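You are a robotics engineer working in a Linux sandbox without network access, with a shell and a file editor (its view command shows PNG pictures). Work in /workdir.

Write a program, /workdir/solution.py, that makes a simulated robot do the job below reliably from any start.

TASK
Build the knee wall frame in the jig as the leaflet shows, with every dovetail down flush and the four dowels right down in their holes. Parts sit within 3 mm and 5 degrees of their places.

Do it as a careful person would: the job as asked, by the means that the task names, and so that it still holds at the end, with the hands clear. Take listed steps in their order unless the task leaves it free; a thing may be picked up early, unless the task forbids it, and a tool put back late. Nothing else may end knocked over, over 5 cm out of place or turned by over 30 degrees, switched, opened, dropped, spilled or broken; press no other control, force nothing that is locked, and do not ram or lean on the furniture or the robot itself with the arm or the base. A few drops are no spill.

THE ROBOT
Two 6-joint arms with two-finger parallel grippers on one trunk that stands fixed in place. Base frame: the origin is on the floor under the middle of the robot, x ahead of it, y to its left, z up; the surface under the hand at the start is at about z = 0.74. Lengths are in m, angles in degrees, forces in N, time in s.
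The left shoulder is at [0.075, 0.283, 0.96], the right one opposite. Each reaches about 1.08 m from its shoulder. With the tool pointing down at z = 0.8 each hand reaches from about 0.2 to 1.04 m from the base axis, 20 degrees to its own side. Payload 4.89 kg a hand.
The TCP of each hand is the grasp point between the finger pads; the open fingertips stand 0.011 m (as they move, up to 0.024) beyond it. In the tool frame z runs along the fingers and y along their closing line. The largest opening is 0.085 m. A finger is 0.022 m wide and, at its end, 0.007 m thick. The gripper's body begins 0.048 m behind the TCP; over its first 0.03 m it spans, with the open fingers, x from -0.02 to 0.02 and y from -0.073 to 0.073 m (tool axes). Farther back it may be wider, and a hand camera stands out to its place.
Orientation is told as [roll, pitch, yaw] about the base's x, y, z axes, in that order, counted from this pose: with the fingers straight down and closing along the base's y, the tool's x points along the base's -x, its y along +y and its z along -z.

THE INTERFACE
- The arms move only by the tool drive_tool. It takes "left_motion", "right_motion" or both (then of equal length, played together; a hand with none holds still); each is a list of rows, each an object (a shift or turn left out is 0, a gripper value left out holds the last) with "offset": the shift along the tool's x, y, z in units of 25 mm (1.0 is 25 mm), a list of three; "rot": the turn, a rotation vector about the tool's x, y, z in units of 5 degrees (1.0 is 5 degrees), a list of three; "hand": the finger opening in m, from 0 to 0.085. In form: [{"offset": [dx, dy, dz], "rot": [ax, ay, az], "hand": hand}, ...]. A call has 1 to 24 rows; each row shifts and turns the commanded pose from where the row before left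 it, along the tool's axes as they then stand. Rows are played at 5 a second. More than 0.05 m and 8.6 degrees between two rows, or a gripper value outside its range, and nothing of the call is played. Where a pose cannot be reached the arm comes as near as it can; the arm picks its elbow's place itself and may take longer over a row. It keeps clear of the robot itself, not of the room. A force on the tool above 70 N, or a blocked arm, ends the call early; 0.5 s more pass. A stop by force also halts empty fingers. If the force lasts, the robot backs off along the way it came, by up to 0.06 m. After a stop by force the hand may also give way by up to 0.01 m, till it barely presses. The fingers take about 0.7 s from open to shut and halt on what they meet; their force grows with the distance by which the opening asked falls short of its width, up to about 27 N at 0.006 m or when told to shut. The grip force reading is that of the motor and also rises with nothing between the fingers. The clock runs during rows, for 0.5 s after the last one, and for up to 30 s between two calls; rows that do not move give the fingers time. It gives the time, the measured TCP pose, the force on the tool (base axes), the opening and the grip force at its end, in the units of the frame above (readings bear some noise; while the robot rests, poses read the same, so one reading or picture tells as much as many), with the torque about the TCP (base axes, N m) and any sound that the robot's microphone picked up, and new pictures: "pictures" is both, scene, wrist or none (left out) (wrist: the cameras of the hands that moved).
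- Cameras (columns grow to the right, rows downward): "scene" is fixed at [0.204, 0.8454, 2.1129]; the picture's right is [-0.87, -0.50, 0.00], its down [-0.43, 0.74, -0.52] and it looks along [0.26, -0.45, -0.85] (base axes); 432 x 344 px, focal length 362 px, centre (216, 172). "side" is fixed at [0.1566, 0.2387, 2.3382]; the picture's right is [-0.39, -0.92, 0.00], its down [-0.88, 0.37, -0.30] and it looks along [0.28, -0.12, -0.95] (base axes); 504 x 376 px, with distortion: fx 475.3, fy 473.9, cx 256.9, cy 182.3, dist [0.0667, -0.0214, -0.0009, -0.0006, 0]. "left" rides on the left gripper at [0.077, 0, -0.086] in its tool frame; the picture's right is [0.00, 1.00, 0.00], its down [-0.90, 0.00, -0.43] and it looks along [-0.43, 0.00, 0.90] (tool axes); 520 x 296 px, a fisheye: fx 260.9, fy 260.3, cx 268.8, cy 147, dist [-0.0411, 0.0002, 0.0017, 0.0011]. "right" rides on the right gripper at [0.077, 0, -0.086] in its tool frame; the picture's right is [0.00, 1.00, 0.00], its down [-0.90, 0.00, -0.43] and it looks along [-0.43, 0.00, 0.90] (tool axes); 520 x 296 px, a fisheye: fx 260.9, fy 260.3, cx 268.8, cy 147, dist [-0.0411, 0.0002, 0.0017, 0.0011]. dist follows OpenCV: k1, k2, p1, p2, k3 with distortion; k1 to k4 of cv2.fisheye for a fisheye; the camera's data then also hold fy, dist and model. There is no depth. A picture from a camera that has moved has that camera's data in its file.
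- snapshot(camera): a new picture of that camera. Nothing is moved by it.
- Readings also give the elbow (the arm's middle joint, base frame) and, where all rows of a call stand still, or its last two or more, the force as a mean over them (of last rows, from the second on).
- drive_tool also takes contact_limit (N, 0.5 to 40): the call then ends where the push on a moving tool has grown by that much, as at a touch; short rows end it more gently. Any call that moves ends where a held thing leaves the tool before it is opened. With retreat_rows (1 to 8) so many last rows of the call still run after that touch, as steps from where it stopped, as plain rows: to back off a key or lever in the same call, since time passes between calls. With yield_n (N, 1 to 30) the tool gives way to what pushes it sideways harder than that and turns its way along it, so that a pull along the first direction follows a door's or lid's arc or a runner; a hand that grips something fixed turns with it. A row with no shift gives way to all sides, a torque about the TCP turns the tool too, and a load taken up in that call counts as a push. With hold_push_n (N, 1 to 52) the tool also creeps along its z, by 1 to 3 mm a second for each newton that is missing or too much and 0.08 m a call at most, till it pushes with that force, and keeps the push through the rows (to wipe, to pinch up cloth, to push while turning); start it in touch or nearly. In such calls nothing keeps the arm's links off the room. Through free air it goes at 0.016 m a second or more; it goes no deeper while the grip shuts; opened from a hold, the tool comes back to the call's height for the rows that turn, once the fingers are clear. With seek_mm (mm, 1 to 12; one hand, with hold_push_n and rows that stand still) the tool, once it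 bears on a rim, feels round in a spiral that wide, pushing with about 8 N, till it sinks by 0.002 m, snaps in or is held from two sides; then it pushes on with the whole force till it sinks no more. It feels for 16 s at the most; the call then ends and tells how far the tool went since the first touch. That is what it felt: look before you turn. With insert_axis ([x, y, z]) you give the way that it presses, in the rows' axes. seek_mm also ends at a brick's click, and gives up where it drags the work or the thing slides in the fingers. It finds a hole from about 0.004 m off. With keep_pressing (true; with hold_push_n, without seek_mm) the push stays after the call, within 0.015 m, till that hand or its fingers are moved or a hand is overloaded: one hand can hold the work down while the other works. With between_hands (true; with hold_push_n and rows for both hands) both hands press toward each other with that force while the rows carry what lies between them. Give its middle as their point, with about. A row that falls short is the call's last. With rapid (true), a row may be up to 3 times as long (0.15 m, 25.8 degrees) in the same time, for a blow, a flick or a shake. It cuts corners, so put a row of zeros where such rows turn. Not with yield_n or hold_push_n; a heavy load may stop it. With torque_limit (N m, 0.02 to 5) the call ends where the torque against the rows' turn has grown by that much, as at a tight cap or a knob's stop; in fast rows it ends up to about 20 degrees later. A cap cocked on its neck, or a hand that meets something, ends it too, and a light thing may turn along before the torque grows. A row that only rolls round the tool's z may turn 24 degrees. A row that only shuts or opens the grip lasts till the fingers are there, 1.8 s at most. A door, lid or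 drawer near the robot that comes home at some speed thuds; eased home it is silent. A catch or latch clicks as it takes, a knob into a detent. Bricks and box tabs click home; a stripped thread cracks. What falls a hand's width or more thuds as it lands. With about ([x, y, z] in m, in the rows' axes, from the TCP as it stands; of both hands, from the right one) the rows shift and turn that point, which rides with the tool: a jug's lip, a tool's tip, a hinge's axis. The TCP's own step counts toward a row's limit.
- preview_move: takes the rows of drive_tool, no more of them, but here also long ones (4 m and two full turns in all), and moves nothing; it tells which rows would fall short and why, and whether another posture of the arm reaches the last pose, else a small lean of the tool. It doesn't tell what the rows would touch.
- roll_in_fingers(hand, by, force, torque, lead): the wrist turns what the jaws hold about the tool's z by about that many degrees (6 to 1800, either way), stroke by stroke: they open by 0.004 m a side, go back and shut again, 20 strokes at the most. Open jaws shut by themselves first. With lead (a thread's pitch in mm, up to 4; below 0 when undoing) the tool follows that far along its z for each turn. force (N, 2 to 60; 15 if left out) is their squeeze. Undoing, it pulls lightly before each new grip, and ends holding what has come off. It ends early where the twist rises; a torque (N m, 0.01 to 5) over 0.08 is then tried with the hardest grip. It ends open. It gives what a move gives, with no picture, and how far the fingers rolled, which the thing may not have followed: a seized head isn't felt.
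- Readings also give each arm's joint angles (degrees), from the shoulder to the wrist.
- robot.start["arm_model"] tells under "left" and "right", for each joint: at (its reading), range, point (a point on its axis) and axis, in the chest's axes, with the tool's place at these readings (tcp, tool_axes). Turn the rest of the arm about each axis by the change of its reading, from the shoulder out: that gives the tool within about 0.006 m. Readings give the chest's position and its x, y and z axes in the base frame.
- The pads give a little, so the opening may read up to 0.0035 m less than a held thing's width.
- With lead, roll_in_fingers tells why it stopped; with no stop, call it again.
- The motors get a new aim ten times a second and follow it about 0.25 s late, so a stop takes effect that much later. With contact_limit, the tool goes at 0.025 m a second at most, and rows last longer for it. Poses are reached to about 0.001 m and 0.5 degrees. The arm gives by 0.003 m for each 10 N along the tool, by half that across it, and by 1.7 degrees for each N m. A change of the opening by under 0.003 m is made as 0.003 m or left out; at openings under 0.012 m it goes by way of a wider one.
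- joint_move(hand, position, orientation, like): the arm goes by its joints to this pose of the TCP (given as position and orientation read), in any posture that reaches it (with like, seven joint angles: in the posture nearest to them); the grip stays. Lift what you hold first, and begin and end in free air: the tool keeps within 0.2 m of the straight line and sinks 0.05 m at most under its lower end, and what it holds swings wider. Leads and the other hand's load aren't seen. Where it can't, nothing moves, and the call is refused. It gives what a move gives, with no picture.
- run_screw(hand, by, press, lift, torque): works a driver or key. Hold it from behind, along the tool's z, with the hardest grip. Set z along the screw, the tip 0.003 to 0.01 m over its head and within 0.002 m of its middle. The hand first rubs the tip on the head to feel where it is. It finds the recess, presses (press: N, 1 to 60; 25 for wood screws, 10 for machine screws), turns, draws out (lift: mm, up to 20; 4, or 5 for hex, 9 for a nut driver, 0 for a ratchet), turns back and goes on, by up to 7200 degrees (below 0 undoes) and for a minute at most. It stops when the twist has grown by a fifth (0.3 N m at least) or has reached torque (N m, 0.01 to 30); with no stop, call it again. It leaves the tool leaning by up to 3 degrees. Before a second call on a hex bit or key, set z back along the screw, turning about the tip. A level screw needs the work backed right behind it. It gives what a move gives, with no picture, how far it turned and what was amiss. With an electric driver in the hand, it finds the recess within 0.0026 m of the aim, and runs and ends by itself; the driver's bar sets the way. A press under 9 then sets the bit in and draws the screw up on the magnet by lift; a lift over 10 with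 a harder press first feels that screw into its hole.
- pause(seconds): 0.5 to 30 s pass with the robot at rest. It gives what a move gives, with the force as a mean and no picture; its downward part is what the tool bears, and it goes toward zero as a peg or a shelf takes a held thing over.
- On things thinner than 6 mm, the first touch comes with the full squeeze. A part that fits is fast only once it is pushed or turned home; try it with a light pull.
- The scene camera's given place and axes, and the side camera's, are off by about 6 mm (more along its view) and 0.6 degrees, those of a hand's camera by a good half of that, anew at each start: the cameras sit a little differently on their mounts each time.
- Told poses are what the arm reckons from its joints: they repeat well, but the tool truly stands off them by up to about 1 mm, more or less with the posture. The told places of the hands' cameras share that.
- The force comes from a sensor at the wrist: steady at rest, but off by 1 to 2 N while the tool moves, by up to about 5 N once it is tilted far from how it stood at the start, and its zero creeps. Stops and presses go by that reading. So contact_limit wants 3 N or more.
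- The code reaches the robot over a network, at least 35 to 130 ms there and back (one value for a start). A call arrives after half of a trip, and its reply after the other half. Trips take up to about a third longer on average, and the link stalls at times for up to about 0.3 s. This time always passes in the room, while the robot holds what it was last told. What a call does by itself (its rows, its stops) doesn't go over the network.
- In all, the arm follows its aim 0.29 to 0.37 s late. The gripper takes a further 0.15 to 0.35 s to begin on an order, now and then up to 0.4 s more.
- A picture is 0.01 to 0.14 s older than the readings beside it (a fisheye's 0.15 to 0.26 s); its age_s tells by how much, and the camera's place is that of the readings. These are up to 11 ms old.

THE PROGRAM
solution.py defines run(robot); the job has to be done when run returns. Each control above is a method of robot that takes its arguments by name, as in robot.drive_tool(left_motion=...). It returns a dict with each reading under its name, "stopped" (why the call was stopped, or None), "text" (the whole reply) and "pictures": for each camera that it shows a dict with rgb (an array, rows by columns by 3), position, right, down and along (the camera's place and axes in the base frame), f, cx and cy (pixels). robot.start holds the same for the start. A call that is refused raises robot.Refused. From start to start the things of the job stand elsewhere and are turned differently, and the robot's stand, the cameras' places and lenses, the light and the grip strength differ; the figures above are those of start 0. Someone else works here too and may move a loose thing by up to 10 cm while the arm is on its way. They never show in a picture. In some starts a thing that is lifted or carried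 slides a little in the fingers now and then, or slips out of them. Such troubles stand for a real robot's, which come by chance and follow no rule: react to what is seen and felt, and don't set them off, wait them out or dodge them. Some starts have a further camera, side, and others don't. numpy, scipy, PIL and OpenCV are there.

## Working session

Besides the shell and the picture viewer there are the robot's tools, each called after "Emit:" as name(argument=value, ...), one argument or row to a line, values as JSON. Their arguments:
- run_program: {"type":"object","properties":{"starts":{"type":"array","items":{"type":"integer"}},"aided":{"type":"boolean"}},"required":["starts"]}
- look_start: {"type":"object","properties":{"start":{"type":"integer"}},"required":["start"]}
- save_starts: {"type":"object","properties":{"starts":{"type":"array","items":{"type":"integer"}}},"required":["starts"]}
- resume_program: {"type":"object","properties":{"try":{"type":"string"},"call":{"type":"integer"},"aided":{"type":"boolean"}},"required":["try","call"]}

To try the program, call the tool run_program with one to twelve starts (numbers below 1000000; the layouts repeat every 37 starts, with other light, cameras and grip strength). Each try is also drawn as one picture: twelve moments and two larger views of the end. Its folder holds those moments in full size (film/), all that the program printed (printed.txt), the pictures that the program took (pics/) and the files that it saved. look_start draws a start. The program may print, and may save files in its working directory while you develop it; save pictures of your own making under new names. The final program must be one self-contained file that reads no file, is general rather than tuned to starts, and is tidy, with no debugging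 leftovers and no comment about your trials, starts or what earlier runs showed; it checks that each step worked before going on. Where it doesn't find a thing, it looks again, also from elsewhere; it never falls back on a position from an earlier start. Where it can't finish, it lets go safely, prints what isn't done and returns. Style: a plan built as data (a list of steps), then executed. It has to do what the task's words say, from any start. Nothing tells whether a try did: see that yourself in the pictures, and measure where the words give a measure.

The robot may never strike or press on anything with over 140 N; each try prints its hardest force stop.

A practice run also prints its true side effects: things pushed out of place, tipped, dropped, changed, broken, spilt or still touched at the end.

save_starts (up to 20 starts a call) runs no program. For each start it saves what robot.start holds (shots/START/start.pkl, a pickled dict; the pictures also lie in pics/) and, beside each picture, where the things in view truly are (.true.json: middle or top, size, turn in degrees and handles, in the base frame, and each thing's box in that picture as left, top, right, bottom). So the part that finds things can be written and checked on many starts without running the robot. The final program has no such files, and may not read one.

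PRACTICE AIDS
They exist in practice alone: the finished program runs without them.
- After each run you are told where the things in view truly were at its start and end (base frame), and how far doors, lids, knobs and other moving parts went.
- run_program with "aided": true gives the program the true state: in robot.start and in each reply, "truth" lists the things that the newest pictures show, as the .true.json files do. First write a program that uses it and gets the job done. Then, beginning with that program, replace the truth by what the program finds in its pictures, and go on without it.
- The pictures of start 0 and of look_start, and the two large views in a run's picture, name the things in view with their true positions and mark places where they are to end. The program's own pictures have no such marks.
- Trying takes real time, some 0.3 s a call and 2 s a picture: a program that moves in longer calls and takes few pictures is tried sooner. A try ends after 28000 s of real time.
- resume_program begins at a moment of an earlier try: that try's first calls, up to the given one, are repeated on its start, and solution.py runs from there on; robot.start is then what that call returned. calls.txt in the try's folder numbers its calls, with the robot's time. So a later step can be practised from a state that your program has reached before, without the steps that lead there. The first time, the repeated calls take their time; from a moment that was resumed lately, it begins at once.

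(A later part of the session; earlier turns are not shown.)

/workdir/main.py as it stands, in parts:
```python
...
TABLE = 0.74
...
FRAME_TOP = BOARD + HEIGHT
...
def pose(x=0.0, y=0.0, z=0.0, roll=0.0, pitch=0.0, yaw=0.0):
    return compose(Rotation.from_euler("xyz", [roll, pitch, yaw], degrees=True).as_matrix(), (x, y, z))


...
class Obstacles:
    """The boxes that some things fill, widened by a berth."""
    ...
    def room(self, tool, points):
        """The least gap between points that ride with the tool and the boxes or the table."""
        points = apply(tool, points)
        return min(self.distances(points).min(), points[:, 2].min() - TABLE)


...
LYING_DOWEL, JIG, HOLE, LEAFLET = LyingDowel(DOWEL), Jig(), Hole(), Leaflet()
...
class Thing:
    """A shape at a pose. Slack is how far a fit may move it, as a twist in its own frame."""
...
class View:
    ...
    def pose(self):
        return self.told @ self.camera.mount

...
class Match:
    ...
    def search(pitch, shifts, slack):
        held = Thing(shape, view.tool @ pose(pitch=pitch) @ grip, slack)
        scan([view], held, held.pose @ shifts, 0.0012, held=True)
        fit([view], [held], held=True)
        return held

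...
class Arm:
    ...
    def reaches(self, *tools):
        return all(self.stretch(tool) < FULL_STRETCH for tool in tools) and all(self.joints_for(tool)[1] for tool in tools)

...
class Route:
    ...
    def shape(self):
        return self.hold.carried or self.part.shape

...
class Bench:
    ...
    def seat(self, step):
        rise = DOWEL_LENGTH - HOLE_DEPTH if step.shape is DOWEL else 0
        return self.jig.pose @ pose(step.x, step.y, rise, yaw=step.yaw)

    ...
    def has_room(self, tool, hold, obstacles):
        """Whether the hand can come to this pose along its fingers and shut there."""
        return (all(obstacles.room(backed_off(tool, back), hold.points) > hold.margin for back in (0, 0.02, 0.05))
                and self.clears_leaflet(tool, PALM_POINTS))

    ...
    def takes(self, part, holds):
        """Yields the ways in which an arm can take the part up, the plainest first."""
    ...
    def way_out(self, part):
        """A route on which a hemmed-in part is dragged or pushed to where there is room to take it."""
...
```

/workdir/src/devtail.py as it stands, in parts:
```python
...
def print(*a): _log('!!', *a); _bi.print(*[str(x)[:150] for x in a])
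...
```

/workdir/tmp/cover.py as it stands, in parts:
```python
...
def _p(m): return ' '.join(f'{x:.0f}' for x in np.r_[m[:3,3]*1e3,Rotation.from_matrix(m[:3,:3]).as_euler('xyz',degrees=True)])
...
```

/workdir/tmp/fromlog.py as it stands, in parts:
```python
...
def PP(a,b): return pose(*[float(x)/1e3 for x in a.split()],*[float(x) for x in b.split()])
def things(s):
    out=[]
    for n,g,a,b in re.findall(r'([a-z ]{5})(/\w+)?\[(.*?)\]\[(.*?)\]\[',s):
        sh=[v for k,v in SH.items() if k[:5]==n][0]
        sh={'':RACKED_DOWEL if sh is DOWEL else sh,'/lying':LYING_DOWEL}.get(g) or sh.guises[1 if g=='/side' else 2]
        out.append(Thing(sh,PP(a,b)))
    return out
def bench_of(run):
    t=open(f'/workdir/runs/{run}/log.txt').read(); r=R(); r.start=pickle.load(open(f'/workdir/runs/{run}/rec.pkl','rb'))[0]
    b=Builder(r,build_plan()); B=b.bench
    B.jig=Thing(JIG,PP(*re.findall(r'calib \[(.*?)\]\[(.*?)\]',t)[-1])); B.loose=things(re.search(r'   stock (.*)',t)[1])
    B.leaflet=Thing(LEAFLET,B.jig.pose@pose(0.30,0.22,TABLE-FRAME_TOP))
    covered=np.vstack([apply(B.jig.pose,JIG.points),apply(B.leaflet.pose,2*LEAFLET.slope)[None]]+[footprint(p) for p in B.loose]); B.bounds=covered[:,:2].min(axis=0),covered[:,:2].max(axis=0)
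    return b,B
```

View /workdir/tmp/m.png

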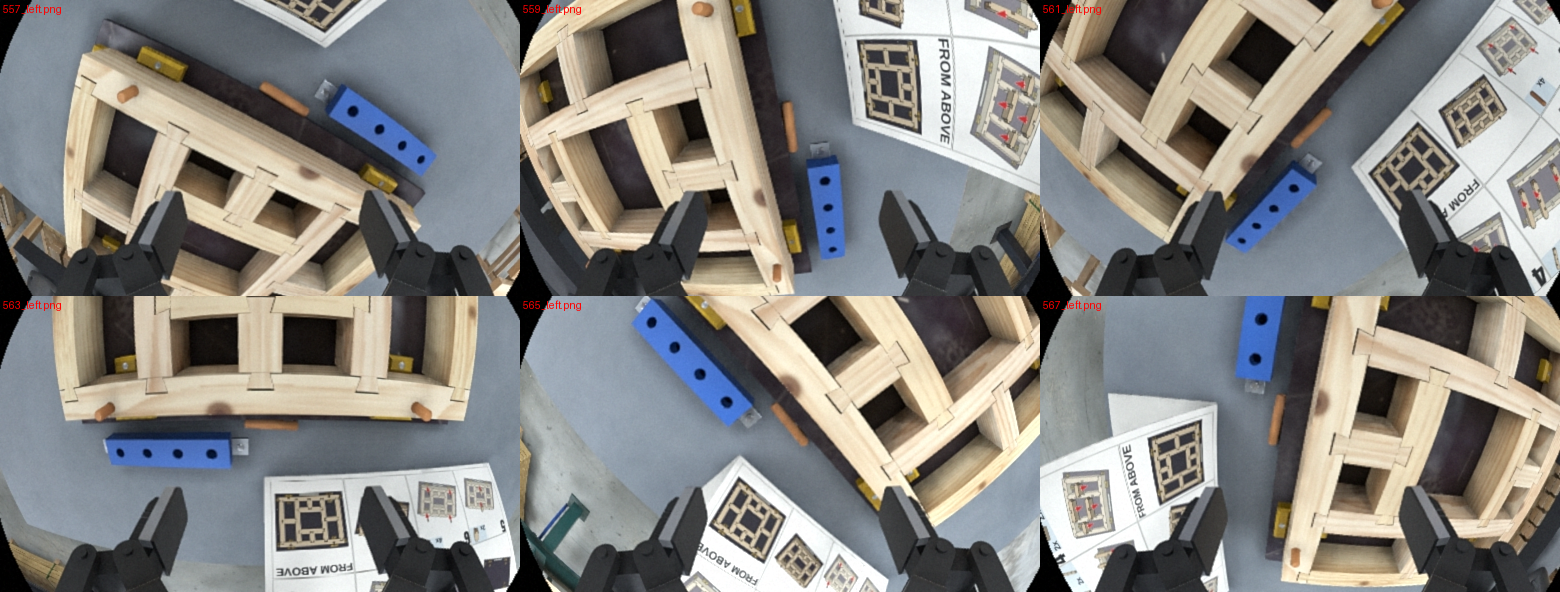

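```bash
cd /workdir/tmp; cat > z3.py <<'E'
import sys
exec(open('/workdir/tmp/fromlog.py').read())
b,B=bench_of('023_start141'); B.leaflet.pose=B.jig.pose@pose(0.30,0.225,TABLE-FRAME_TOP)
B.placed=[Thing(st.shape,B.seat(st)) for st in b.todo[:15]]; del b.todo[:15]
p=Thing(LYING_DOWEL,PP('862.5 59.9 752','0 0 87.3')); B.loose=[p]; O=Obstacles(B.things(without=p))
print(_p(B.jig.pose), len(list(islice(B.takes(p,p.shape.holds),50))), len(list(islice(B.takes(p,p.shape.pushes),50))))
R_=sorted(((O.room(p.pose@h.tool,h.points),h) for h in p.shape.holds),key=lambda x:-x[0])[:12]
for r,h in R_: print(round(r*1e3,1),h.cost,h.span,h.opening,_p(h.tool),B.has_room(p.pose@h.tool,h,O),[a.reaches(p.pose@h.tool) for a in b.arms])
for t in islice(B.takes(p,p.shape.pushes),16): print('push',t.arm.name,round(t.cost),t.hold.opening,_p(t.hold.tool))
print(B.way_out(p))
E
python3 z3.py; cd ..; python3 - <<'E'
import re,glob
for f in sorted(glob.glob('/workdir/runs/0[12]*/log.txt')):
    L=open(f).read().split('\n')
    for i,l in enumerate(L):
        if l=='   ROLL':
            r=re.match(r'   route (\S+ ?/\w+|\S+ \S/\w+) (\w+).*grip \[(\S+)',L[i+1]); 
            if not r: continue
            res=next((k for k in L[i+1:i+60] if k.startswith('   found')),'')
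            fe=[k for k in L[i+1:i+14] if "limit': 4" in k]
            ok=not re.search(re.escape(r[1]),res)
            if '/02' in f or not ok: print(f.split('/')[-2],i,r[1],r[2],r[3],'OK' if ok else 'FAIL '+res[9:40],re.sub(r' T\[.*?\]|\{.*?\}|stopped in row (\d+).*',r'\1',fe[0])[-85:] if fe else '')
E
```

```text
625 50 815 0 0 0 0 25
-0.7 76.5 0.065 0.07200000000000001 -0 -4 10 180 -15 -90 False [True, True]
-0.8 69.0 0.065 0.07200000000000001 -0 -8 8 180 0 90 False [False, True]
-0.8 69.0 0.065 0.07200000000000001 -0 -8 8 180 0 90 False [False, True]
-1.4 31.000000000000004 0.065 0.081 -0 -4 8 180 0 90 False [False, True]
-1.4 31.000000000000004 0.065 0.081 -0 -4 8 180 0 90 False [False, True]
-1.5 61.0 0.065 0.07200000000000001 -0 -4 8 180 0 90 False [False, True]
-1.5 61.0 0.065 0.07200000000000001 -0 -4 8 180 0 90 False [False, True]
-2.5 46.5 0.065 0.081 -0 -4 10 180 -15 -90 False [True, True]
-2.6 38.5 0.065 0.081 -0 -0 9 180 -15 -90 False [True, True]
-2.6 68.5 0.065 0.07200000000000001 -0 -0 9 180 -15 -90 False [True, True]
-2.8 118.6 0.012 0.06910511776651529 16 -7 15 180 0 120 False [False, True]
-3.2 88.6 0.012 0.07810511776651528 16 -7 15 180 0 120 False [False, True]
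push left 12 0 48 -2 13 -180 0 90
push left 17 0 48 -5 13 -180 0 90
push left 20 0 48 -2 17 -180 0 90
push left 25 0 48 -5 17 -180 0 90
push left 28 0 48 -5 17 180 0 180
push left 28 0 48 -5 17 180 0 0
push left 28 0 48 -3 17 180 6 90
push left 29 0.085 96 -2 -0 -180 0 90
push left 30 0 56 -2 16 -160 0 90
push left 30 0 48 -0 16 -180 12 90
push left 34 0.085 96 -5 -0 -180 0 90
push left 35 0 48 -0 16 180 -12 -90
push left 35 0 56 -5 16 -160 0 90
push left 37 0.085 92 -2 12 165 0 90
push left 37 0.085 96 -2 4 -180 0 90
push left 41 0.085 96 -4 4 180 -6 90
None
018_start13 378 hatch/side left -24.0 FAIL hatch/side[526.9 554.8 778.0][- #294 l t667 n8 [503.0 508.8 787.2] [63.9 -0.1 0.0] F[2.7 0.5 -0.5] g63.1  8
018_start6 412 jamb /side right -24.0 FAIL jamb /side[675.7 -380.0 778.0][ 
020_start110 379 hatch/side left -24.0 OK #296 l t664 n10 [451.4 544.4 786.9] [-64.3 -0.1 -0.1] F[0.2 -3.2 0.1] g62.6  
021_start117 467 jack /side right 0.0 OK #360 r t791 n8 [583.4 -603.8 787.0] [63.7 -0.1 89.5] F[1.5 0.1 1.3] g63.4  
021_start121 135 wall /side right -24.0 OK #123 r t292 n9 [600.3 -134.1 798.5] [64.3 -0.2 74.7] F[4.1 -1.1 -3.8] g62.7  
022_start124 343 hatch/side left -24.0 OK #265 l t575 n9 [520.7 441.7 786.9] [64.0 0.4 32.4] F[-1.3 3.3 -0.1] g63.3  9
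023_start135 200 wall /side left -140.0 OK #173 l t383 n7 [518.8 121.2 799.0] [64.2 -0.5 75.0] F[-4.6 3.7 3.5] g62.7  
023_start135 606 jack /side left 0.0 OK #488 l t1094 n9 [625.6 703.8 786.6] [-64.6 -0.2 0.1] F[-4.4 0.5 2.4] g62.7  
023_start135 675 noggi/side left 0.0 FAIL noggi/side[697.6 605.8 778.0][0 #544 l t1228 n8 [699.0 562.6 787.1] [64.0 0.0 0.1] F[-0.9 -0.4 -2.2] g62.7  
023_start135 747 noggi/side left 0.0 OK #602 l t1374 n9 [700.4 564.0 786.5] [64.4 0.2 0.1] F[-1.6 -0.2 -0.7] g63.1  9
023_start136 156 wall /side right -60.0 OK #140 r t322 n8 [618.5 -191.5 798.9] [64.0 -0.2 59.9] F[-0.4 -0.8 -5.0] g62.9  
023_start136 519 noggi/side left 0.0 FAIL noggi/side[409.1 425.2 778.0][0 #409 l t889 n9 [442.2 394.4 787.0] [-64.1 0.1 -134.9] F[-0.5 -1.6 1.8] g62.9  8
023_start136 551 noggi/side left 0.0 FAIL noggi/side[362.5 446.1 778.0][0 
023_start136 619 noggi/side left 0.0 OK #489 l t1085 n10 [445.4 398.9 786.9] [-63.9 0.0 -129.2] F[-0.8 -1.5 1.5] g62.9  8
023_start136 782 hatch/side left -24.0 OK #611 l t1338 n10 [444.5 514.5 786.7] [64.0 -0.2 12.3] F[-0.3 -2.0 0.9] g63.1  10
023_start137 344 jamb /side left 24.0 OK #273 l t597 n10 [575.7 458.7 787.1] [-63.9 -0.2 0.1] F[0.7 -4.7 1.8] g63.1  10
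023_start137 556 hatch/side left -24.0 OK #432 l t959 n8 [426.5 457.8 787.2] [-63.7 -0.1 0.2] F[0.6 -4.2 1.7] g63.1  8
023_start137 687 jack /side left 0.0 OK #534 l t1180 n8 [724.7 468.1 786.6] [64.3 -0.3 -0.4] F[-1.5 3.7 0.2] g62.7  
023_start138 414 jamb /side left -24.0 OK #329 l t709 n10 [576.8 542.8 787.1] [-63.9 0.2 -0.6] F[2.5 -1.5 -2.7] g62.9  10
023_start138 681 jack /side right 0.0 OK #527 r t1148 n10 [500.2 -244.9 787.3] [64.1 -0.2 0.1] F[-2.0 0.9 3.8] g62.9  7
023_start139 393 end s/down right -140.0 OK #318 r t700 n10 [548.4 -9.7 801.8] [64.3 -0.3 60.4] F[-1.0 0.8 -1.1] g37.9  10
023_start139 464 end s/side left -140.0 FAIL end s/side[583.6 126.9 790.0][0 #375 l t844 n9 [595.4 277.8 799.5] [-64.5 0.0 -74.9] F[0.9 -0.5 3.9] g62.9  
023_start139 495 end s/side left 140.0 OK #399 l t898 n9 [605.2 275.9 798.7] [64.0 0.1 104.0] F[0.1 0.1 4.7] g62.9  
023_start139 651 jamb /side left -60.0 OK #520 l t1179 n9 [487.7 406.2 787.0] [-63.9 -0.3 1.2] F[-0.8 -2.1 -3.2] g62.9  
023_start139 962 jack /down left 0.0 OK #751 l t1689 n9 [778.2 423.5 789.5] [-64.2 0.2 15.3] F[-1.4 -2.4 1.9] g37.9  
023_start139 994 jack /side left 0.0 FAIL jack /side[786.8 399.0 778.0][0 #777 l t1750 n9 [773.2 443.1 786.6] [-63.9 -0.2 15.3] F[-1.1 -2.1 -1.7] g62.9  
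023_start139 1026 jack /side left 0.0 FAIL jack /side[784.6 412.7 778.0][0 #803 l t1811 n8 [771.0 455.4 787.1] [-64.3 0.0 15.6] F[-0.8 -2.7 -1.2] g62.9  
023_start139 1058 jack /side left 0.0 FAIL jack /side[780.0 427.1 778.0][0 #829 l t1872 n9 [768.3 468.6 786.9] [-64.1 0.2 15.5] F[-1.0 -1.8 -1.1] g63.1  
023_start139 1092 jack /side left 0.0 OK #855 l t1934 n10 [765.5 483.5 787.0] [-64.2 0.1 14.6] F[-0.9 -1.5 2.3] g63.1  
023_start140 200 wall /side left 24.0 OK #172 l t395 n11 [587.8 -53.2 799.3] [64.2 0.1 -60.3] F[1.7 -0.1 -2.8] g63.2  
023_start140 467 end s/side left -60.0 OK #380 l t860 n10 [634.6 315.7 799.4] [-63.9 0.1 -70.1] F[0.1 1.6 -2.0] g63.2  10
023_start140 983 hatch/side left -24.0 FAIL hatch/side[577.7 469.4 778.0][0 
023_start140 1016 hatch/side left 24.0 OK #791 l t1744 n8 [613.8 521.3 787.3] [-64.2 -0.5 -13.2] F[0.8 0.7 -0.2] g63.2  8
023_start140 1147 jack /side left 0.0 OK #893 l t1971 n11 [786.8 591.4 787.0] [-64.1 -0.1 15.0] F[2.1 -0.5 -0.5] g62.8  11
023_start141 428 jack /side right 0.0 OK #324 r t703 n8 [541.0 -422.6 787.7] [64.3 -0.3 39.6] F[-3.1 0.8 5.7] g63.3  
023_start142 136 wall /side left -140.0 OK #126 l t285 n9 [633.8 354.0 799.1] [-64.1 -0.6 -61.2] F[0.2 3.9 -3.3] g62.8  
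023_start142 345 jamb /side right -24.0 OK #279 r t614 n10 [550.1 -301.7 787.2] [64.0 -0.1 -0.1] F[-0.1 -2.6 -1.2] g62.8  10
023_start142 449 jamb /side right -60.0 OK #363 r t808 n10 [516.0 -303.3 787.0] [64.4 -0.3 0.7] F[0.6 -1.7 2.0] g62.8  
```

```bash
cd /workdir; sed -n '995,1008p' runs/023_start139/log.txt | cut -c1-200; echo; sed -n '552,563p' runs/023_start136/log.txt | cut -c1-200; echo; sed -n '984,996p' runs/023_start140/log.txt | cut -c1-200; echo; sed -n '465,477p' runs/023_start139/log.txt | cut -c1-200; grep -n '^ *77[0-9]' runs/023_start139/calls.txt | cut -c1-150 | head; sed -n '770,780p' runs/023_start139/calls.txt | cut -c1-160
```

```text
   ROLL
   route jack /side left cost 15 open 0.071 grip [0.0 0.0 7.1][180.0 0.0 -0.0] grasp [788.0 387.9 785.1][-0.0 -0.0 15.3] seat 
#771 l t1736 n19 [788.8 387.7 924.7] [0.0 0.0 15.1] F[-0.2 -1.1 1.2] T[0.14 -0.04 0.02] g71.3  
#772 pic left [('jack ', [0.787, 0.387, 0.759], -165.0, 90)]
   fit  jack stud moved [0.23 0.17 -0.00 0.00 0.00 -0.12] sup [1.00 0.88] [787.8 387.6 778.0][0.0 0.0 -164.9] 
#773 l t1739 n6 [787.5 387.5 830.0] [0.0 0.0 15.1] F[-0.6 -0.4 0.5] T[0.04 -0.07 0.01] g71.3  
#774 l t1742 n10 [788.2 387.0 785.0] [0.0 0.0 15.1] F[-0.1 0.4 1.4] T[-0.08 -0.02 0.03] g71.3 {'contact_limit': 8} 
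#775 l t1744 n2 [788.1 386.9 785.4] [0.1 0.0 15.1] F[-0.1 0.1 1.2] T[-0.03 0.00 0.03] g62.9  
#776 l t1748 n14 [772.6 444.9 790.4] [-63.9 -0.1 15.3] F[-0.7 -2.7 -1.3] T[0.06 -0.18 0.26] g62.9  
#777 l t1750 n9 [773.2 443.1 786.6] [-63.9 -0.2 15.3] F[-1.1 -2.1 -1.7] T[-0.02 -0.22 0.28] g62.9 {'contact_limit': 4} 
#778 l t1752 n2 [773.2 443.1 786.6] [-63.9 -0.2 14.8] F[-1.4 -2.4 -0.7] T[-0.01 -0.23 0.31] g66.8  
#779 l t1756 n19 [756.1 504.4 817.5] [-63.9 -0.1 14.8] F[-1.3 -2.5 -0.9] T[0.00 -0.25 0.29] g66.8  
#780 l t1758 n4 [755.9 504.4 917.8] [-64.1 -0.2 14.9] F[-1.4 -1.8 -0.6] T[0.00 -0.22 0.29] g66.8  
   SITE [773.2 443.1 786.6]

   ROLL
   route noggi/side left cost 10 open 0.071 grip [0.0 0.0 7.1][180.0 0.0 -0.0] grasp [409.1 425.2 785.1][-0.0 -0.0 -133.8] seat 
#428 l t933 n24 [433.9 406.7 959.3] [-0.4 0.2 -29.2] F[-0.9 0.0 0.3] T[0.01 -0.10 0.01] g71.3  
#429 l t937 n15 [408.7 425.0 924.2] [0.1 -0.3 -133.7] F[-0.8 0.0 0.2] T[0.00 -0.12 0.01] g71.3  
#430 pic left [('dovet', [0.41, 0.425, 0.759], 46.0, 90)]
   fit  nogging moved [-0.02 -0.40 -0.00 0.00 0.00 0.07] sup [0.98 0.85] [409.4 424.9 778.0][0.0 0.0 46.3] 
#431 l t940 n6 [409.4 425.5 830.7] [-0.4 0.1 -133.7] F[-0.7 0.2 0.1] T[-0.03 -0.09 -0.01] g71.3  
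#432 l t942 n11 [410.4 424.8 793.3] [-0.1 0.0 -133.7] F[0.5 0.1 3.0] T[0.03 -0.02 -0.05] g71.5 {'contact_limit': 8} stopped in row 11 (left hand): the force on the tool changed by as much as was asked
!! Setback: the fingers met something on the way to the nogging.
== nogging at (+0.000, +0.161) in the jig
   SITE [409.4 424.9 778.0]
#433 l t944 n6 [410.3 424.9 929.2] [0.1 -0.1 -133.7] F[-0.9 0.3 0.4] T[-0.04 -0.14 -0.02] g71.3  

   ROLL
   route hatch/side left cost 15 open 0.071 grip [-24.0 0.0 7.1][180.0 0.0 -0.0] grasp [553.0 468.1 785.1][-0.0 -0.0 -15.1] seat 
#760 l t1668 n24 [553.2 468.0 924.2] [-0.1 -0.1 -14.8] F[1.3 1.8 0.1] T[-0.25 0.16 -0.01] g71.3  
#761 pic left [('hatch', [0.575, 0.461, 0.759], 165.0, 90)]
   fit  hatch rail moved [0.72 0.13 -0.00 0.00 -0.00 -0.02] sup [0.95 0.83] [575.4 461.9 778.0][0.0 0.0 164.9] 
#762 l t1671 n6 [552.2 468.8 830.0] [0.3 -0.1 -15.2] F[1.0 2.3 -0.4] T[-0.33 0.13 0.00] g71.3  
#763 l t1673 n10 [552.0 468.1 784.8] [-0.2 0.1 -15.2] F[1.2 2.3 0.1] T[-0.32 0.15 0.00] g71.3 {'contact_limit': 8} 
#764 l t1676 n2 [552.0 468.1 785.0] [-0.2 0.1 -15.2] F[0.9 2.2 -0.2] T[-0.30 0.11 0.00] g63.2  
#765 l t1679 n14 [567.4 524.4 790.5] [-64.0 -0.2 -15.3] F[1.1 0.6 -0.2] T[-0.03 0.21 -0.15] g0.0  stopped in row 14 (left hand): the held thing left the tool; the commanded pose is now the measured on
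!! Setback: the left arm was stopped: stopped in row 14 (left hand): the held thing left the tool; the commanded pose is now the measured one.
#766 l t1680 n2 [567.3 524.4 790.5] [-63.9 -0.2 -15.3] F[0.9 0.7 -0.1] T[-0.03 0.20 -0.11] g0.0  
#767 l t1682 n2 [567.3 524.4 790.5] [-63.9 -0.2 -15.3] F[0.8 0.6 0.2] T[0.01 0.19 -0.11] g71.3  
== hatch rail at (-0.088, +0.000) in the jig

   ROLL
   route end s/side left cost 40 open 0.071 grip [-140.0 0.0 7.1][180.0 0.0 -0.0] grasp [540.0 259.5 797.1][-0.0 -0.0 -75.2] seat 
#368 l t828 n24 [554.4 228.8 952.3] [0.0 -0.1 -30.2] F[-0.4 0.3 0.8] T[-0.05 -0.08 0.00] g71.3  
#369 l t830 n7 [540.3 259.8 935.5] [0.0 -0.3 -75.1] F[-0.1 0.2 0.7] T[-0.05 -0.03 0.01] g71.3  
#370 pic left 
   fit  end stud moved [3.55 0.39 0.00 0.00 -0.00 -0.11] sup [0.99 0.63] [574.5 127.5 790.0][0.0 0.0 104.7] 
#371 l t833 n6 [539.2 263.2 842.5] [0.3 0.3 -75.6] F[-0.5 0.1 1.6] T[-0.01 -0.08 0.02] g71.3  
#372 l t836 n11 [538.6 262.7 797.5] [-0.2 0.2 -75.1] F[-0.4 0.2 0.7] T[-0.04 -0.06 0.02] g71.3 {'contact_limit': 8} 
#373 l t838 n2 [538.2 263.2 797.6] [-0.2 -0.2 -75.1] F[-2.8 -0.2 2.3] T[0.17 -0.17 -0.07] g62.9  
#374 l t842 n14 [596.2 278.9 802.4] [-63.9 0.5 -75.1] F[0.4 -0.8 4.3] T[0.41 -0.86 0.01] g62.9  
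#375 l t844 n9 [595.4 277.8 799.5] [-64.5 0.0 -74.9] F[0.9 -0.5 3.9] T[0.42 -0.75 -0.02] g62.9 {'contact_limit': 4} 
#376 l t846 n2 [595.3 277.8 799.2] [-64.5 0.0 -74.9] F[1.0 -0.9 6.5] T[0.26 -0.79 -0.07] g67.6  
#377 l t850 n19 [656.2 293.8 829.3] [-64.5 0.0 -74.9] F[0.3 -0.2 6.0] T[0.18 -0.76 0.05] g67.6  
770:770 1725.3 s drive_tool
771:771 1736.2 s drive_tool
772:772 1737.2 s drive_tool
773:773 1739.1 s drive_tool
774:774 1741.8 s drive_tool
775:775 1744.2 s drive_tool
776:776 1747.8 s drive_tool
777:777 1750.3 s drive_tool
778:778 1751.6 s drive_tool
779:779 1756.2 s drive_tool
770 1725.3 s drive_tool
771 1736.2 s drive_tool
772 1737.2 s drive_tool
773 1739.1 s drive_tool
774 1741.8 s drive_tool
775 1744.2 s drive_tool
776 1747.8 s drive_tool
777 1750.3 s drive_tool
778 1751.6 s drive_tool
779 1756.2 s drive_tool
780 1757.7 s drive_tool
```

```bash
cd /workdir; ls; wc -l src/*.py; cat mk.sh hk.sh; cat tmp/ed.py
```

```text
__pycache__
hk.sh
main.py
mk.sh
old
pics
runs
shots
solution.py
src
start0
tmp
   542 src/a_geo.py
   542 src/b_vis.py
   144 src/c_arm.py
   782 src/d_job.py
    71 src/devtail.py
    51 src/harness.py
    28 src/stat.py
  2160 total
#!/bin/bash
cd /workdir; cat src/a_geo.py src/b_vis.py src/c_arm.py src/d_job.py > main.py
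if [ "$1" = final ]; then cp main.py solution.py; else cat main.py src/devtail.py > solution.py; fi
python3 -m py_compile solution.py && wc -l main.py
#!/bin/bash
cd /workdir; ./mk.sh; cat src/harness.py >> solution.py; echo "SEED = $1; CHANCE = $2" >> solution.py
class F:
    def __init__(s,n): s.p=f'/workdir/src/{n}.py'; s.s=open(s.p).read()
    def rep(s,a,b,n=1):
        assert s.s.count(a)==n,(s.s.count(a),a)
        s.s=s.s.replace(a,b); s.save()
    def between(s,a,b,new):
        assert s.s.count(a)==1,a
        i=s.s.index(a); j=s.s.index(b,i); s.s=s.s[:i]+new+s.s[j:]; s.save()
    def save(s): open(s.p,'w').write(s.s)
G,V,A,J,D=F('a_geo'),F('b_vis'),F('c_arm'),F('d_job'),F('devtail')
```

```bash
cd /workdir; sed -n 1,420p src/d_job.py
```

```text
# ---------------------------------------------------------------- planning

@dataclass(eq=False)
class Route:
    """How to bring a part to a place. The seat is the carried shape's pose there."""
    cost: float
    arm: Arm
    part: Thing
    hold: Hold
    seat: np.ndarray = None
    grip: np.ndarray = None
    bias: np.ndarray = None
    setbacks: int = 0

    @property
    def shape(self):
        return self.hold.carried or self.part.shape

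    @property
    def grasp(self):
        return self.part.pose @ self.hold.tool

    @property
    def held(self):
        """Where the part is now."""
        return self.arm.tool @ self.grip

    @property
    def tip(self):
        """How the part has turned in the fingers, as a rotation vector."""
        return twist_between(self.hold.grip, self.grip)[3:]

    def tool_for(self, matrix):
        return matrix @ inverse(self.grip)


def awkwardness(tool):
    """Least when the hand's camera is on the robot's side."""
    return abs(wrap(heading(tool) + 180)) / 40


class Bench:
    """What is known to be on the table, and the ways to move it.

    Holds for which the fingers have to wedge two parts apart are kept as a last resort.
    """

    def __init__(self, arms):
        self.arms, self.jig, self.leaflet, self.bounds = arms, None, None, None
        self.loose, self.placed, self.tried, self.may_wedge = [], [], Counter(), False

    def things(self, without=None):
        return [self.jig, self.leaflet] + self.placed + [part for part in self.loose if part is not without]

    def seat(self, step):
        rise = DOWEL_LENGTH - HOLE_DEPTH if step.shape is DOWEL else 0
        return self.jig.pose @ pose(step.x, step.y, rise, yaw=step.yaw)

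    def lift(self, route, matrix):
        """How far the part has to rise from this pose to pass over all the others."""
        tops = [footprint(other)[:, 2].max() for other in self.loose if other is not route.part]
        clearance = 0.04 if route.shape.kind is DOWEL else 0.022
        return max(tops + [FRAME_TOP]) + clearance - apply(matrix, bulk(route.shape))[:, 2].min()

    def clears_leaflet(self, tool, points):
        return not self.leaflet or Obstacles([self.leaflet]).distances(apply(tool, points)).min() > 0.013

    def has_room(self, tool, hold, obstacles):
        """Whether the hand can come to this pose along its fingers and shut there."""
        return (all(obstacles.room(backed_off(tool, back), hold.points) > hold.margin for back in (0, 0.02, 0.05))
                and self.clears_leaflet(tool, PALM_POINTS))

    @staticmethod
    def lifted(arm, grasp, lift):
        """Straight above the grasp, or as little nearer to the robot as its reach demands."""
        inward = unit((arm.pivots[0] - grasp[:3, 3]) * (1, 1, 0))
        goals = [pose(*inward * nearer) @ raised(grasp, lift) for nearer in (0, 0.015, 0.03)]
        return next((goal for goal in goals if arm.reaches(goal)), goals[-1])

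    def takes(self, part, holds):
        """Yields the ways in which an arm can take the part up, the plainest first."""
        obstacles, routes = Obstacles(self.things(without=part)), []
        for arm, hold in product(self.arms, [hold for hold in holds if hold.margin > 0 or self.may_wedge]):
            grasp = part.pose @ hold.tool
            stretch = arm.stretch(grasp)
            if stretch < FULL_STRETCH:
                routes.append(Route(hold.cost + self.tried[arm, hold] + 20 * stretch + awkwardness(grasp), arm, part, hold))
        for route in sorted(routes, key=lambda route: route.cost):
            arm, grasp = route.arm, route.grasp
            if self.has_room(grasp, route.hold, obstacles) and arm.reaches(grasp, backed_off(grasp, LOOK_BACK)):
                lift = self.lift(route, grasp @ route.hold.grip)
                if arm.reaches(raised(grasp, 0.02), self.lifted(arm, grasp, lift)):
                    yield route

    def ending_at(self, route, seats):
        """The route with the handiest of these seats that its arm can set the part in, or None."""
        obstacles, tool_in_part = Obstacles(self.things(without=route.part)), inverse(route.hold.grip)
        for seat in sorted(seats, key=lambda seat: awkwardness(seat @ tool_in_part)):
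            tool = seat @ tool_in_part
            above = raised(tool, self.lift(route, seat))
            if (self.has_room(tool, route.hold, obstacles) and self.can_pass(route.arm, above)
                    and route.arm.reaches(tool, backed_off(tool, LOOK_BACK))):
                haul = np.linalg.norm(seat[:2, 3] - route.part.pose[:2, 3])
                swing = abs(wrap(heading(tool) - heading(route.grasp)))
                return Route(route.cost + 20 * haul + swing / 30, route.arm, route.part, route.hold, seat)
        return None

    def way_round(self, route, start):
        """Poses for a dowel that lead round the frame, since it could not be got out of the cells.

        The last is just outside the frame, next to the seat.
        """
        def side(point):
            return 0 if point[0] > 0 and abs(point[1]) < 0.27 else np.sign(point[1])

        above = inverse(self.jig.pose) @ raised(route.seat, self.lift(route, route.seat))
        start, end = apply(inverse(self.jig.pose), start), above[:3, 3]
        places = [(0.25, 0.29 * side(point)) for point in (start, end) if side(point) and side(start) != side(end)]
        places.append((end[0], side(end) * max(abs(end[1]), 0.29)) if side(end) else (max(end[0], 0.25), end[1]))
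        return [self.jig.pose @ compose(above[:3, :3], (x, y, end[2])) for x, y in places]

    def can_pass(self, arm, tool):
        return self.clears_leaflet(tool, hand_points(DOWEL.width)) and arm.reaches(tool)

    def route(self, part, step):
        """The best way to set this part, or None."""
        holds = part.shape.holds
        if part.shape is LYING_DOWEL:
            holds = part.shape.slanted_holds if level_under(part) else []
        seats = [self.seat(step) @ pose(yaw=turn) for turn in step.shape.symmetries]
        routes = filter(None, (self.ending_at(route, seats) for route in islice(self.takes(part, holds), 150)))
        first = None
        for route in routes:
            first = first or route
            way = self.way_round(route, part.pose[:3, 3]) if step.shape is DOWEL else []
            if all(self.can_pass(route.arm, matrix @ inverse(route.hold.grip)) for matrix in way):
                return route
        return first and replace(first, cost=first.cost + 50)

    def on_table(self, points):
        return np.all((points[:, :2] > self.bounds[0]) & (points[:, :2] < self.bounds[1]))

    def has_floor(self, part, berth):
        """Whether the part lies flat, with free floor beside it to roll it over on and take it again."""
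        shape, level = part.shape, level_under(part)
        if level is None:
            return False
        near = -shape.width / 2 - (shape.height if isinstance(shape, Toppled) else 0)
        floor = box_points((-shape.length / 2, near, -shape.height), (shape.length / 2, shape.width / 2, -shape.height), 0.015)
        around, under = apply(part.pose, floor), apply(part.pose, floor * (0.6, 1, 1))
        if not self.on_table(around):
            return False
        if level == BOARD and Obstacles([self.jig]).distances(under - (0, 0, 0.006)).max() > 0:
            return False
        return Obstacles(self.things(without=part), berth).distances(around + (0, 0, 0.006)).min() > 0

    def rolling(self, part):
        """A way to roll a toppled timber over where it lies, or None."""
        if not (isinstance(part.shape, Toppled) and self.has_floor(part, 0.009)):
            return None
        obstacles, ways = Obstacles(self.things(without=part), 0.008), {}
        for hold in part.shape.fingertip_holds:
            tools = rolled(part.pose @ hold.tool, part)[::-4]
            tools += [backed_off(tools[0], 0.07), raised(backed_off(tools[0], 0.07), 0.1)]
            if all(obstacles.room(tool, hand_points(part.shape.width)) > 0.0005 for tool in tools):
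                ways[hold] = tools
        return next((route for route in self.takes(part, ways) if route.arm.reaches(*ways[route.hold])), None)

    def supposing(self, part, matrix):
        """The bench and the part as they would be with the part at another pose."""
        bench, moved = copy(self), replace(part, pose=matrix)
        bench.loose = [moved if other is part else other for other in self.loose]
        return bench, moved

    def free_places(self, part, wish):
        """Yields the bench and the part as they would be with the part at a free place, the nearest first."""
        places = box_points((0.4, self.bounds[0][1]), (0.8, self.bounds[1][1]), 0.025)
        places = sorted(places, key=lambda place: np.linalg.norm(place - wish[:2, 3]))
        levels = (TABLE, BOARD) if isinstance(part.shape, Toppled) else (TABLE,)
        yaws = [heading(wish), *range(0, 360, 15)]
        for berth, (x, y), level, yaw in product((0.024, 0.011), places, levels, yaws):
            bench, moved = self.supposing(part, pose(x, y, level + part.shape.height, yaw=yaw))
            if bench.has_floor(moved, berth):
                yield bench, moved

    def way_aside(self, part, step, hemmed=None, gap=0.0):
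        """A route to a free place, at which the part can be set upright or be taken to its seat."""
        toppled, takes = isinstance(part.shape, Toppled), list(islice(self.takes(part, part.shape.holds), 12))
        for bench, moved in self.free_places(part, part.pose) if takes else []:
            if (hemmed and gap_between(moved, hemmed) < gap) or (toppled and not bench.rolling(moved)):
                continue
            route = next(filter(None, (self.ending_at(take, [moved.pose]) for take in takes)), None)
            if route and (toppled or bench.route(moved, step)):
                return route
        return None

    def in_the_way(self, part):
        """The fewest loose timbers that have to go for the part to be taken."""
        bench = copy(self)
        neighbours = [other for other in self.loose if other is not part and other.shape.kind is not DOWEL]
        neighbours = [other for other in neighbours if gap_between(part, other) < 0.08]
        for count in range(3):
            for group in combinations(neighbours, count):
                bench.loose = [other for other in self.loose if other not in group]
                if any(bench.takes(part, part.shape.holds)):
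                    return group
        return ()

    def resting_place(self, route):
        """A free place for the held part, with as much of its tipping undone as the hand can manage."""
        hold, as_held = route.hold, replace(route, hold=replace(route.hold, grip=route.grip))
        for share in (0, 0.3, 0.6, 1):
            for _, moved in islice(self.free_places(route.part, route.held), 400):
                seat = moved.pose @ hold.tool @ hold.grip @ twisted(np.r_[0, 0, 0, share * route.tip])
                seat = raised(seat, level_under(moved) - apply(seat, bulk(route.shape))[:, 2].min())
                if self.ending_at(as_held, [seat]):
                    return seat
        raise Setback(f"there is no place to set the {route.shape.name} down")

    def way_out(self, part):
        """A route on which a hemmed-in part is dragged or pushed to where there is room to take it."""
        def is_clear(route, move):
            stages = [part.pose @ twisted(np.multiply(move, share / 8)) for share in range(8, 0, -1)]
            points, tools = np.vstack([apply(stage, body) for stage in stages]), np.array(stages) @ route.hold.tool
            return (self.on_table(points) and obstacles.distances(points).min() > 0
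                    and all(self.has_room(tool, route.hold, obstacles) for tool in tools) and route.arm.reaches(tools[0]))

        @cache
        def frees(move, holds):
            bench, moved = self.supposing(part, part.pose @ twisted(np.array(move)))
            return any(bench.takes(moved, holds))

        shape, obstacles, body = part.shape, Obstacles(self.things(without=part)), bulk(part.shape, 0.004)
        roomy = tuple(hold for hold in shape.holds if hold.cost < 60)
        if any(self.takes(part, roomy)):
            return None
        routes = [route for holds in (shape.end_holds, shape.pushes) for route in islice(self.takes(part, holds), 16)]
        pushes = [route for route in routes if not route.hold.span]
        for holds, route in [*product([roomy], routes), *product([tuple(shape.end_holds)], pushes)]:
            for move in slides(part, route.hold):
                if is_clear(route, move) and frees(move, holds):
                    return replace(route, seat=part.pose @ twisted(np.array(move)))
        return None


def gap_between(part, other):
    return Obstacles([other]).distances(apply(part.pose, bulk(part.shape))).min()


def slides(part, hold):
    """Moves of a part as twists in its own frame: about lengthwise, a timber's with the end at the hand swung aside."""
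    end, length = np.sign(hold.tool[0, 3]), part.shape.length
    if part.shape is LYING_DOWEL:
        ways = product((0, 0.03, 0.06, 0.12, 0.25, 0.45), (0.025, 0.05, 0.08, 0.12, 0.16, 0.2, 0.25), (1, -1))
        return [(-end * push, side * drift * push, 0, 0, 0, 0) for drift, push, side in ways]
    if hold.span:
        ways = [(pull, side * swing) for pull in (0, 0.04, 0.08, 0.16) for swing in (0.03, 0.055, 0) for side in (1, -1)]
    else:
        ways = [(-push, side * 0.35 * push) for push in (0.04, 0.07, 0.11) for side in (1, -1, 0)]
    return [(end * pull, end * swing / 2, 0, 0, 0, np.degrees(swing / length)) for pull, swing in ways if pull or swing]


def rolled(tool, part):
    """The tool's poses as it rolls the part over its lower edge on the -y side."""
    edge = part.pose @ pose(0, -part.shape.width / 2, -part.shape.height)
    return [edge @ pose(roll=angle) @ inverse(edge) @ tool for angle in np.linspace(0, ROLL_ANGLE, 13)]


def centred(grip):
    """The pads centre a held thing and square it up; it keeps its shift along them and its tilt."""
    across = grip[:3, np.abs(grip[1, :3]).argmax()]
    turn = np.degrees(np.cross(across, (0, np.sign(across[1]), 0)))
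    return compose(twisted(np.r_[0, 0, 0, turn])[:3, :3] @ grip[:3, :3], grip[:3, 3] * (1, 0, 1))


def is_seated(shape, matrix, seat):
    """Neither end can lie below its place, so a tilt counts only as far as the middle stands proud."""
    ends = np.array([(k * shape.length / 2, 0, 0) for k in (1, -1)])
    error = apply(matrix, ends) - apply(seat, ends)
    return np.abs(error[:, :2]).max() < 0.004 and min(np.abs(error[:, 2]).max(), abs(error[:, 2].sum())) < 0.003


# ---------------------------------------------------------------- the job

class Builder:
    def __init__(self, robot, plan):
        reply = dict(robot.start)
        self.arms = [Arm(robot, name, reply) for name in ("right", "left")]
        self.bench, self.todo, self.carrying = Bench(self.arms), list(plan), None
        self.leads, self.searches = [], 0

    # Getting about

    def travel(self, arm, goal, opening=None):
        """Goes straight to the goal, or by way of places nearer to the robot if the leaflet or the reach demands."""
        points, route = hand_points(WIDE_OPEN), self.carrying
        if route and route.arm is arm:
            points = np.vstack([points, apply(route.grip, bulk(route.shape))])
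        else:
            arm.rise()
        for limit in (2, 0.85, 0.78, 0.7, 0.62, 0.54):
            goals = [pose(x=limit - tool[0, 3]) @ tool for tool in (arm.tool, goal) if tool[0, 3] > limit] + [goal]
            path = arm.path(goals, 0.04)[1:-1]
            if all(self.bench.clears_leaflet(tool, points) for tool in path) and arm.reaches(*path):
                break
        arm.move(*goals, stride=0.03 if route else 0.04, opening=opening)

    def park(self, arm):
        goal = pose(0.35, 0.62 * arm.side, 1.1) @ FINGERS_DOWN
        if np.linalg.norm(arm.tool[:3, 3] - goal[:3, 3]) > 0.03:
            self.travel(arm, goal)

    def use(self, arm):
        for other in self.arms:
            if other is not arm:
                self.park(other)
        return arm

    def arm_for(self, site):
        return self.arms[int(site[1] > 0)]

    def look_from(self, arm, tool):
        self.travel(self.use(arm), tool, WIDE_OPEN)
        return arm.look()

    # Finding things

    def sweep(self, arm):
        """Pictures of the jig and of the arm's own side of the table."""
        side, middle = arm.side, 0.05 + 0.45 * arm.side
        stations = [(0.55, 0.05 + 0.1 * side, 1.24, 0, 20), (0.72, middle - 0.16 * side, 1.2, 0, 0),
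                    (0.72, middle + 0.1 * side, 1.2, 0, 5), (0.65, middle - 0.05 * side, 1.15, 0, 20),
                    (0.45, middle + 0.18 * side, 1.22, 0, 15), (0.42, middle - 0.1 * side, 1.22, 0, 20),
                    (0.62, middle - 0.05 * side, 1.15, 90 * side, 15)]
        views = [self.look_from(arm, camera_at(*station)) for station in stations]
        arm.camera.grey = table_grey(views)
        return views

    def study_jig(self, arm):
        """Close pictures of the stops from opposite sides, which show up the camera's mounting error."""
        views = []
        for x, yaws in ((-0.181, (90, -90)), (0.181, (-90, 90))):
            x, y, _ = apply(self.bench.jig.pose, (x, 0.19 * arm.side, 0))
            views += [self.look_from(arm, camera_at(x, y - 0.077 * np.sign(yaw), 1.0, yaw, 5)) for yaw in yaws]
        return views

    def survey(self):
        bench, views = self.bench, []
        bench.jig = None
        for arm in self.arms:
            views += self.sweep(arm)
            bench.jig = bench.jig or find_jig(views)
            if bench.jig:
                views += self.study_jig(arm)
        if not bench.jig:
            raise Setback("the jig is not to be seen")
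        fit(views, [bench.jig], (12, 8, 8, 6, 4, 3, 2), calibrate=True)
        grid = Grid((0.72, 0.03), (0.5, 0.87))
        timbers = find_timbers(views, grid, [step.shape for step in self.todo if step.shape is not DOWEL], [])
        fit(views, [bench.jig] + timbers, (4, 3, 2, 2, 2), calibrate=True)
        if min(bench.jig.support) < 0.6:
            raise Setback("the jig does not look as it should")
        bench.loose = timbers + find_racked_dowels(views, grid, timbers)
        bench.leaflet = find_leaflet(views, bench.jig)
        covered = np.vstack([apply(bench.jig.pose, JIG.points), apply(bench.leaflet.pose, 2 * LEAFLET.slope),
                             *map(footprint, bench.loose)])
        bench.bounds = covered[:, :2].min(axis=0), covered[:, :2].max(axis=0)

    def missing(self):
        return Counter(step.shape for step in self.todo) - Counter(part.shape.kind for part in self.bench.loose)

    def missing_timbers(self):
        return [shape for shape in self.missing().elements() if shape is not DOWEL]

    def stations(self, arm, site, height, yaws):
        """Tool poses round a spot from which the camera looks at it."""
        for yaw in yaws:
            tools = (pose(site[0] - nearer, site[1], height, yaw=yaw) @ pose(-0.04) @ FINGERS_DOWN
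                     for nearer in np.arange(0, 0.3, 0.04))
            yield from islice((tool for tool in tools if arm.reaches(tool)
                               and self.bench.clears_leaflet(tool, hand_points(WIDE_OPEN))), 1)

    def inspect(self, site):
        """Looks at a spot from all round for what is missing; returns spots that need a closer look."""
        bench, arm = self.bench, self.arm_for(site)
        turn = 25 * self.searches
        height = 0.96 if set(self.missing()) == {DOWEL} else 1.02
        views = [self.look_from(arm, tool) for tool in self.stations(arm, site, height, range(turn - 150, 151, 50))]
        if len(views) < 2:
            return []
        for part in [part for part in bench.loose if np.linalg.norm(part.pose[:2, 3] - site[:2]) < 0.35]:
            if not self.still_there(views, part):
                bench.loose.remove(part)
        grid, unknown = Grid(site[:2], (0.3, 0.3)), []
        if self.missing_timbers():
            bench.loose += find_timbers(views, grid, self.missing_timbers(), bench.loose + bench.placed)
        if self.missing_timbers():
            strays, unknown = find_strays(views, grid, self.missing_timbers(), bench.things())
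            bench.loose += [levelled(views, stray) for stray in strays]
        if self.missing()[DOWEL]:
            bench.loose += find_racked_dowels(views, grid, bench.loose + bench.placed)
        if self.missing()[DOWEL]:
            dowels = find_fallen_dowels(views, Grid(site[:2], (0.27, 0.27), 0.003), bench.things())
            bench.loose += dowels[:self.missing()[DOWEL]]
        return [spot for spot in unknown if np.linalg.norm((spot - site)[:2]) > 0.06]

    def still_there(self, views, part):
        """Brings the part's pose up to date, unless it is gone. Its edges are weaker among other wood."""
        seen = Thing(part.shape, part.pose, ON_THE_TABLE if abs(part.pose[2, 2]) > 0.999 else NEARLY_KNOWN)
        views = open_views(views, seen, Obstacles(self.bench.things(without=part)))
        if not views:
            return True
        fit(views, [seen], (8, 6, 4, 3, 2, 2))
        needed = (0.65, 0.65) if stands_ready(part) else (0.45, 0.3)
        if np.any(seen.support < np.array(needed)):
            return False
        part.pose = seen.pose
        return True
```

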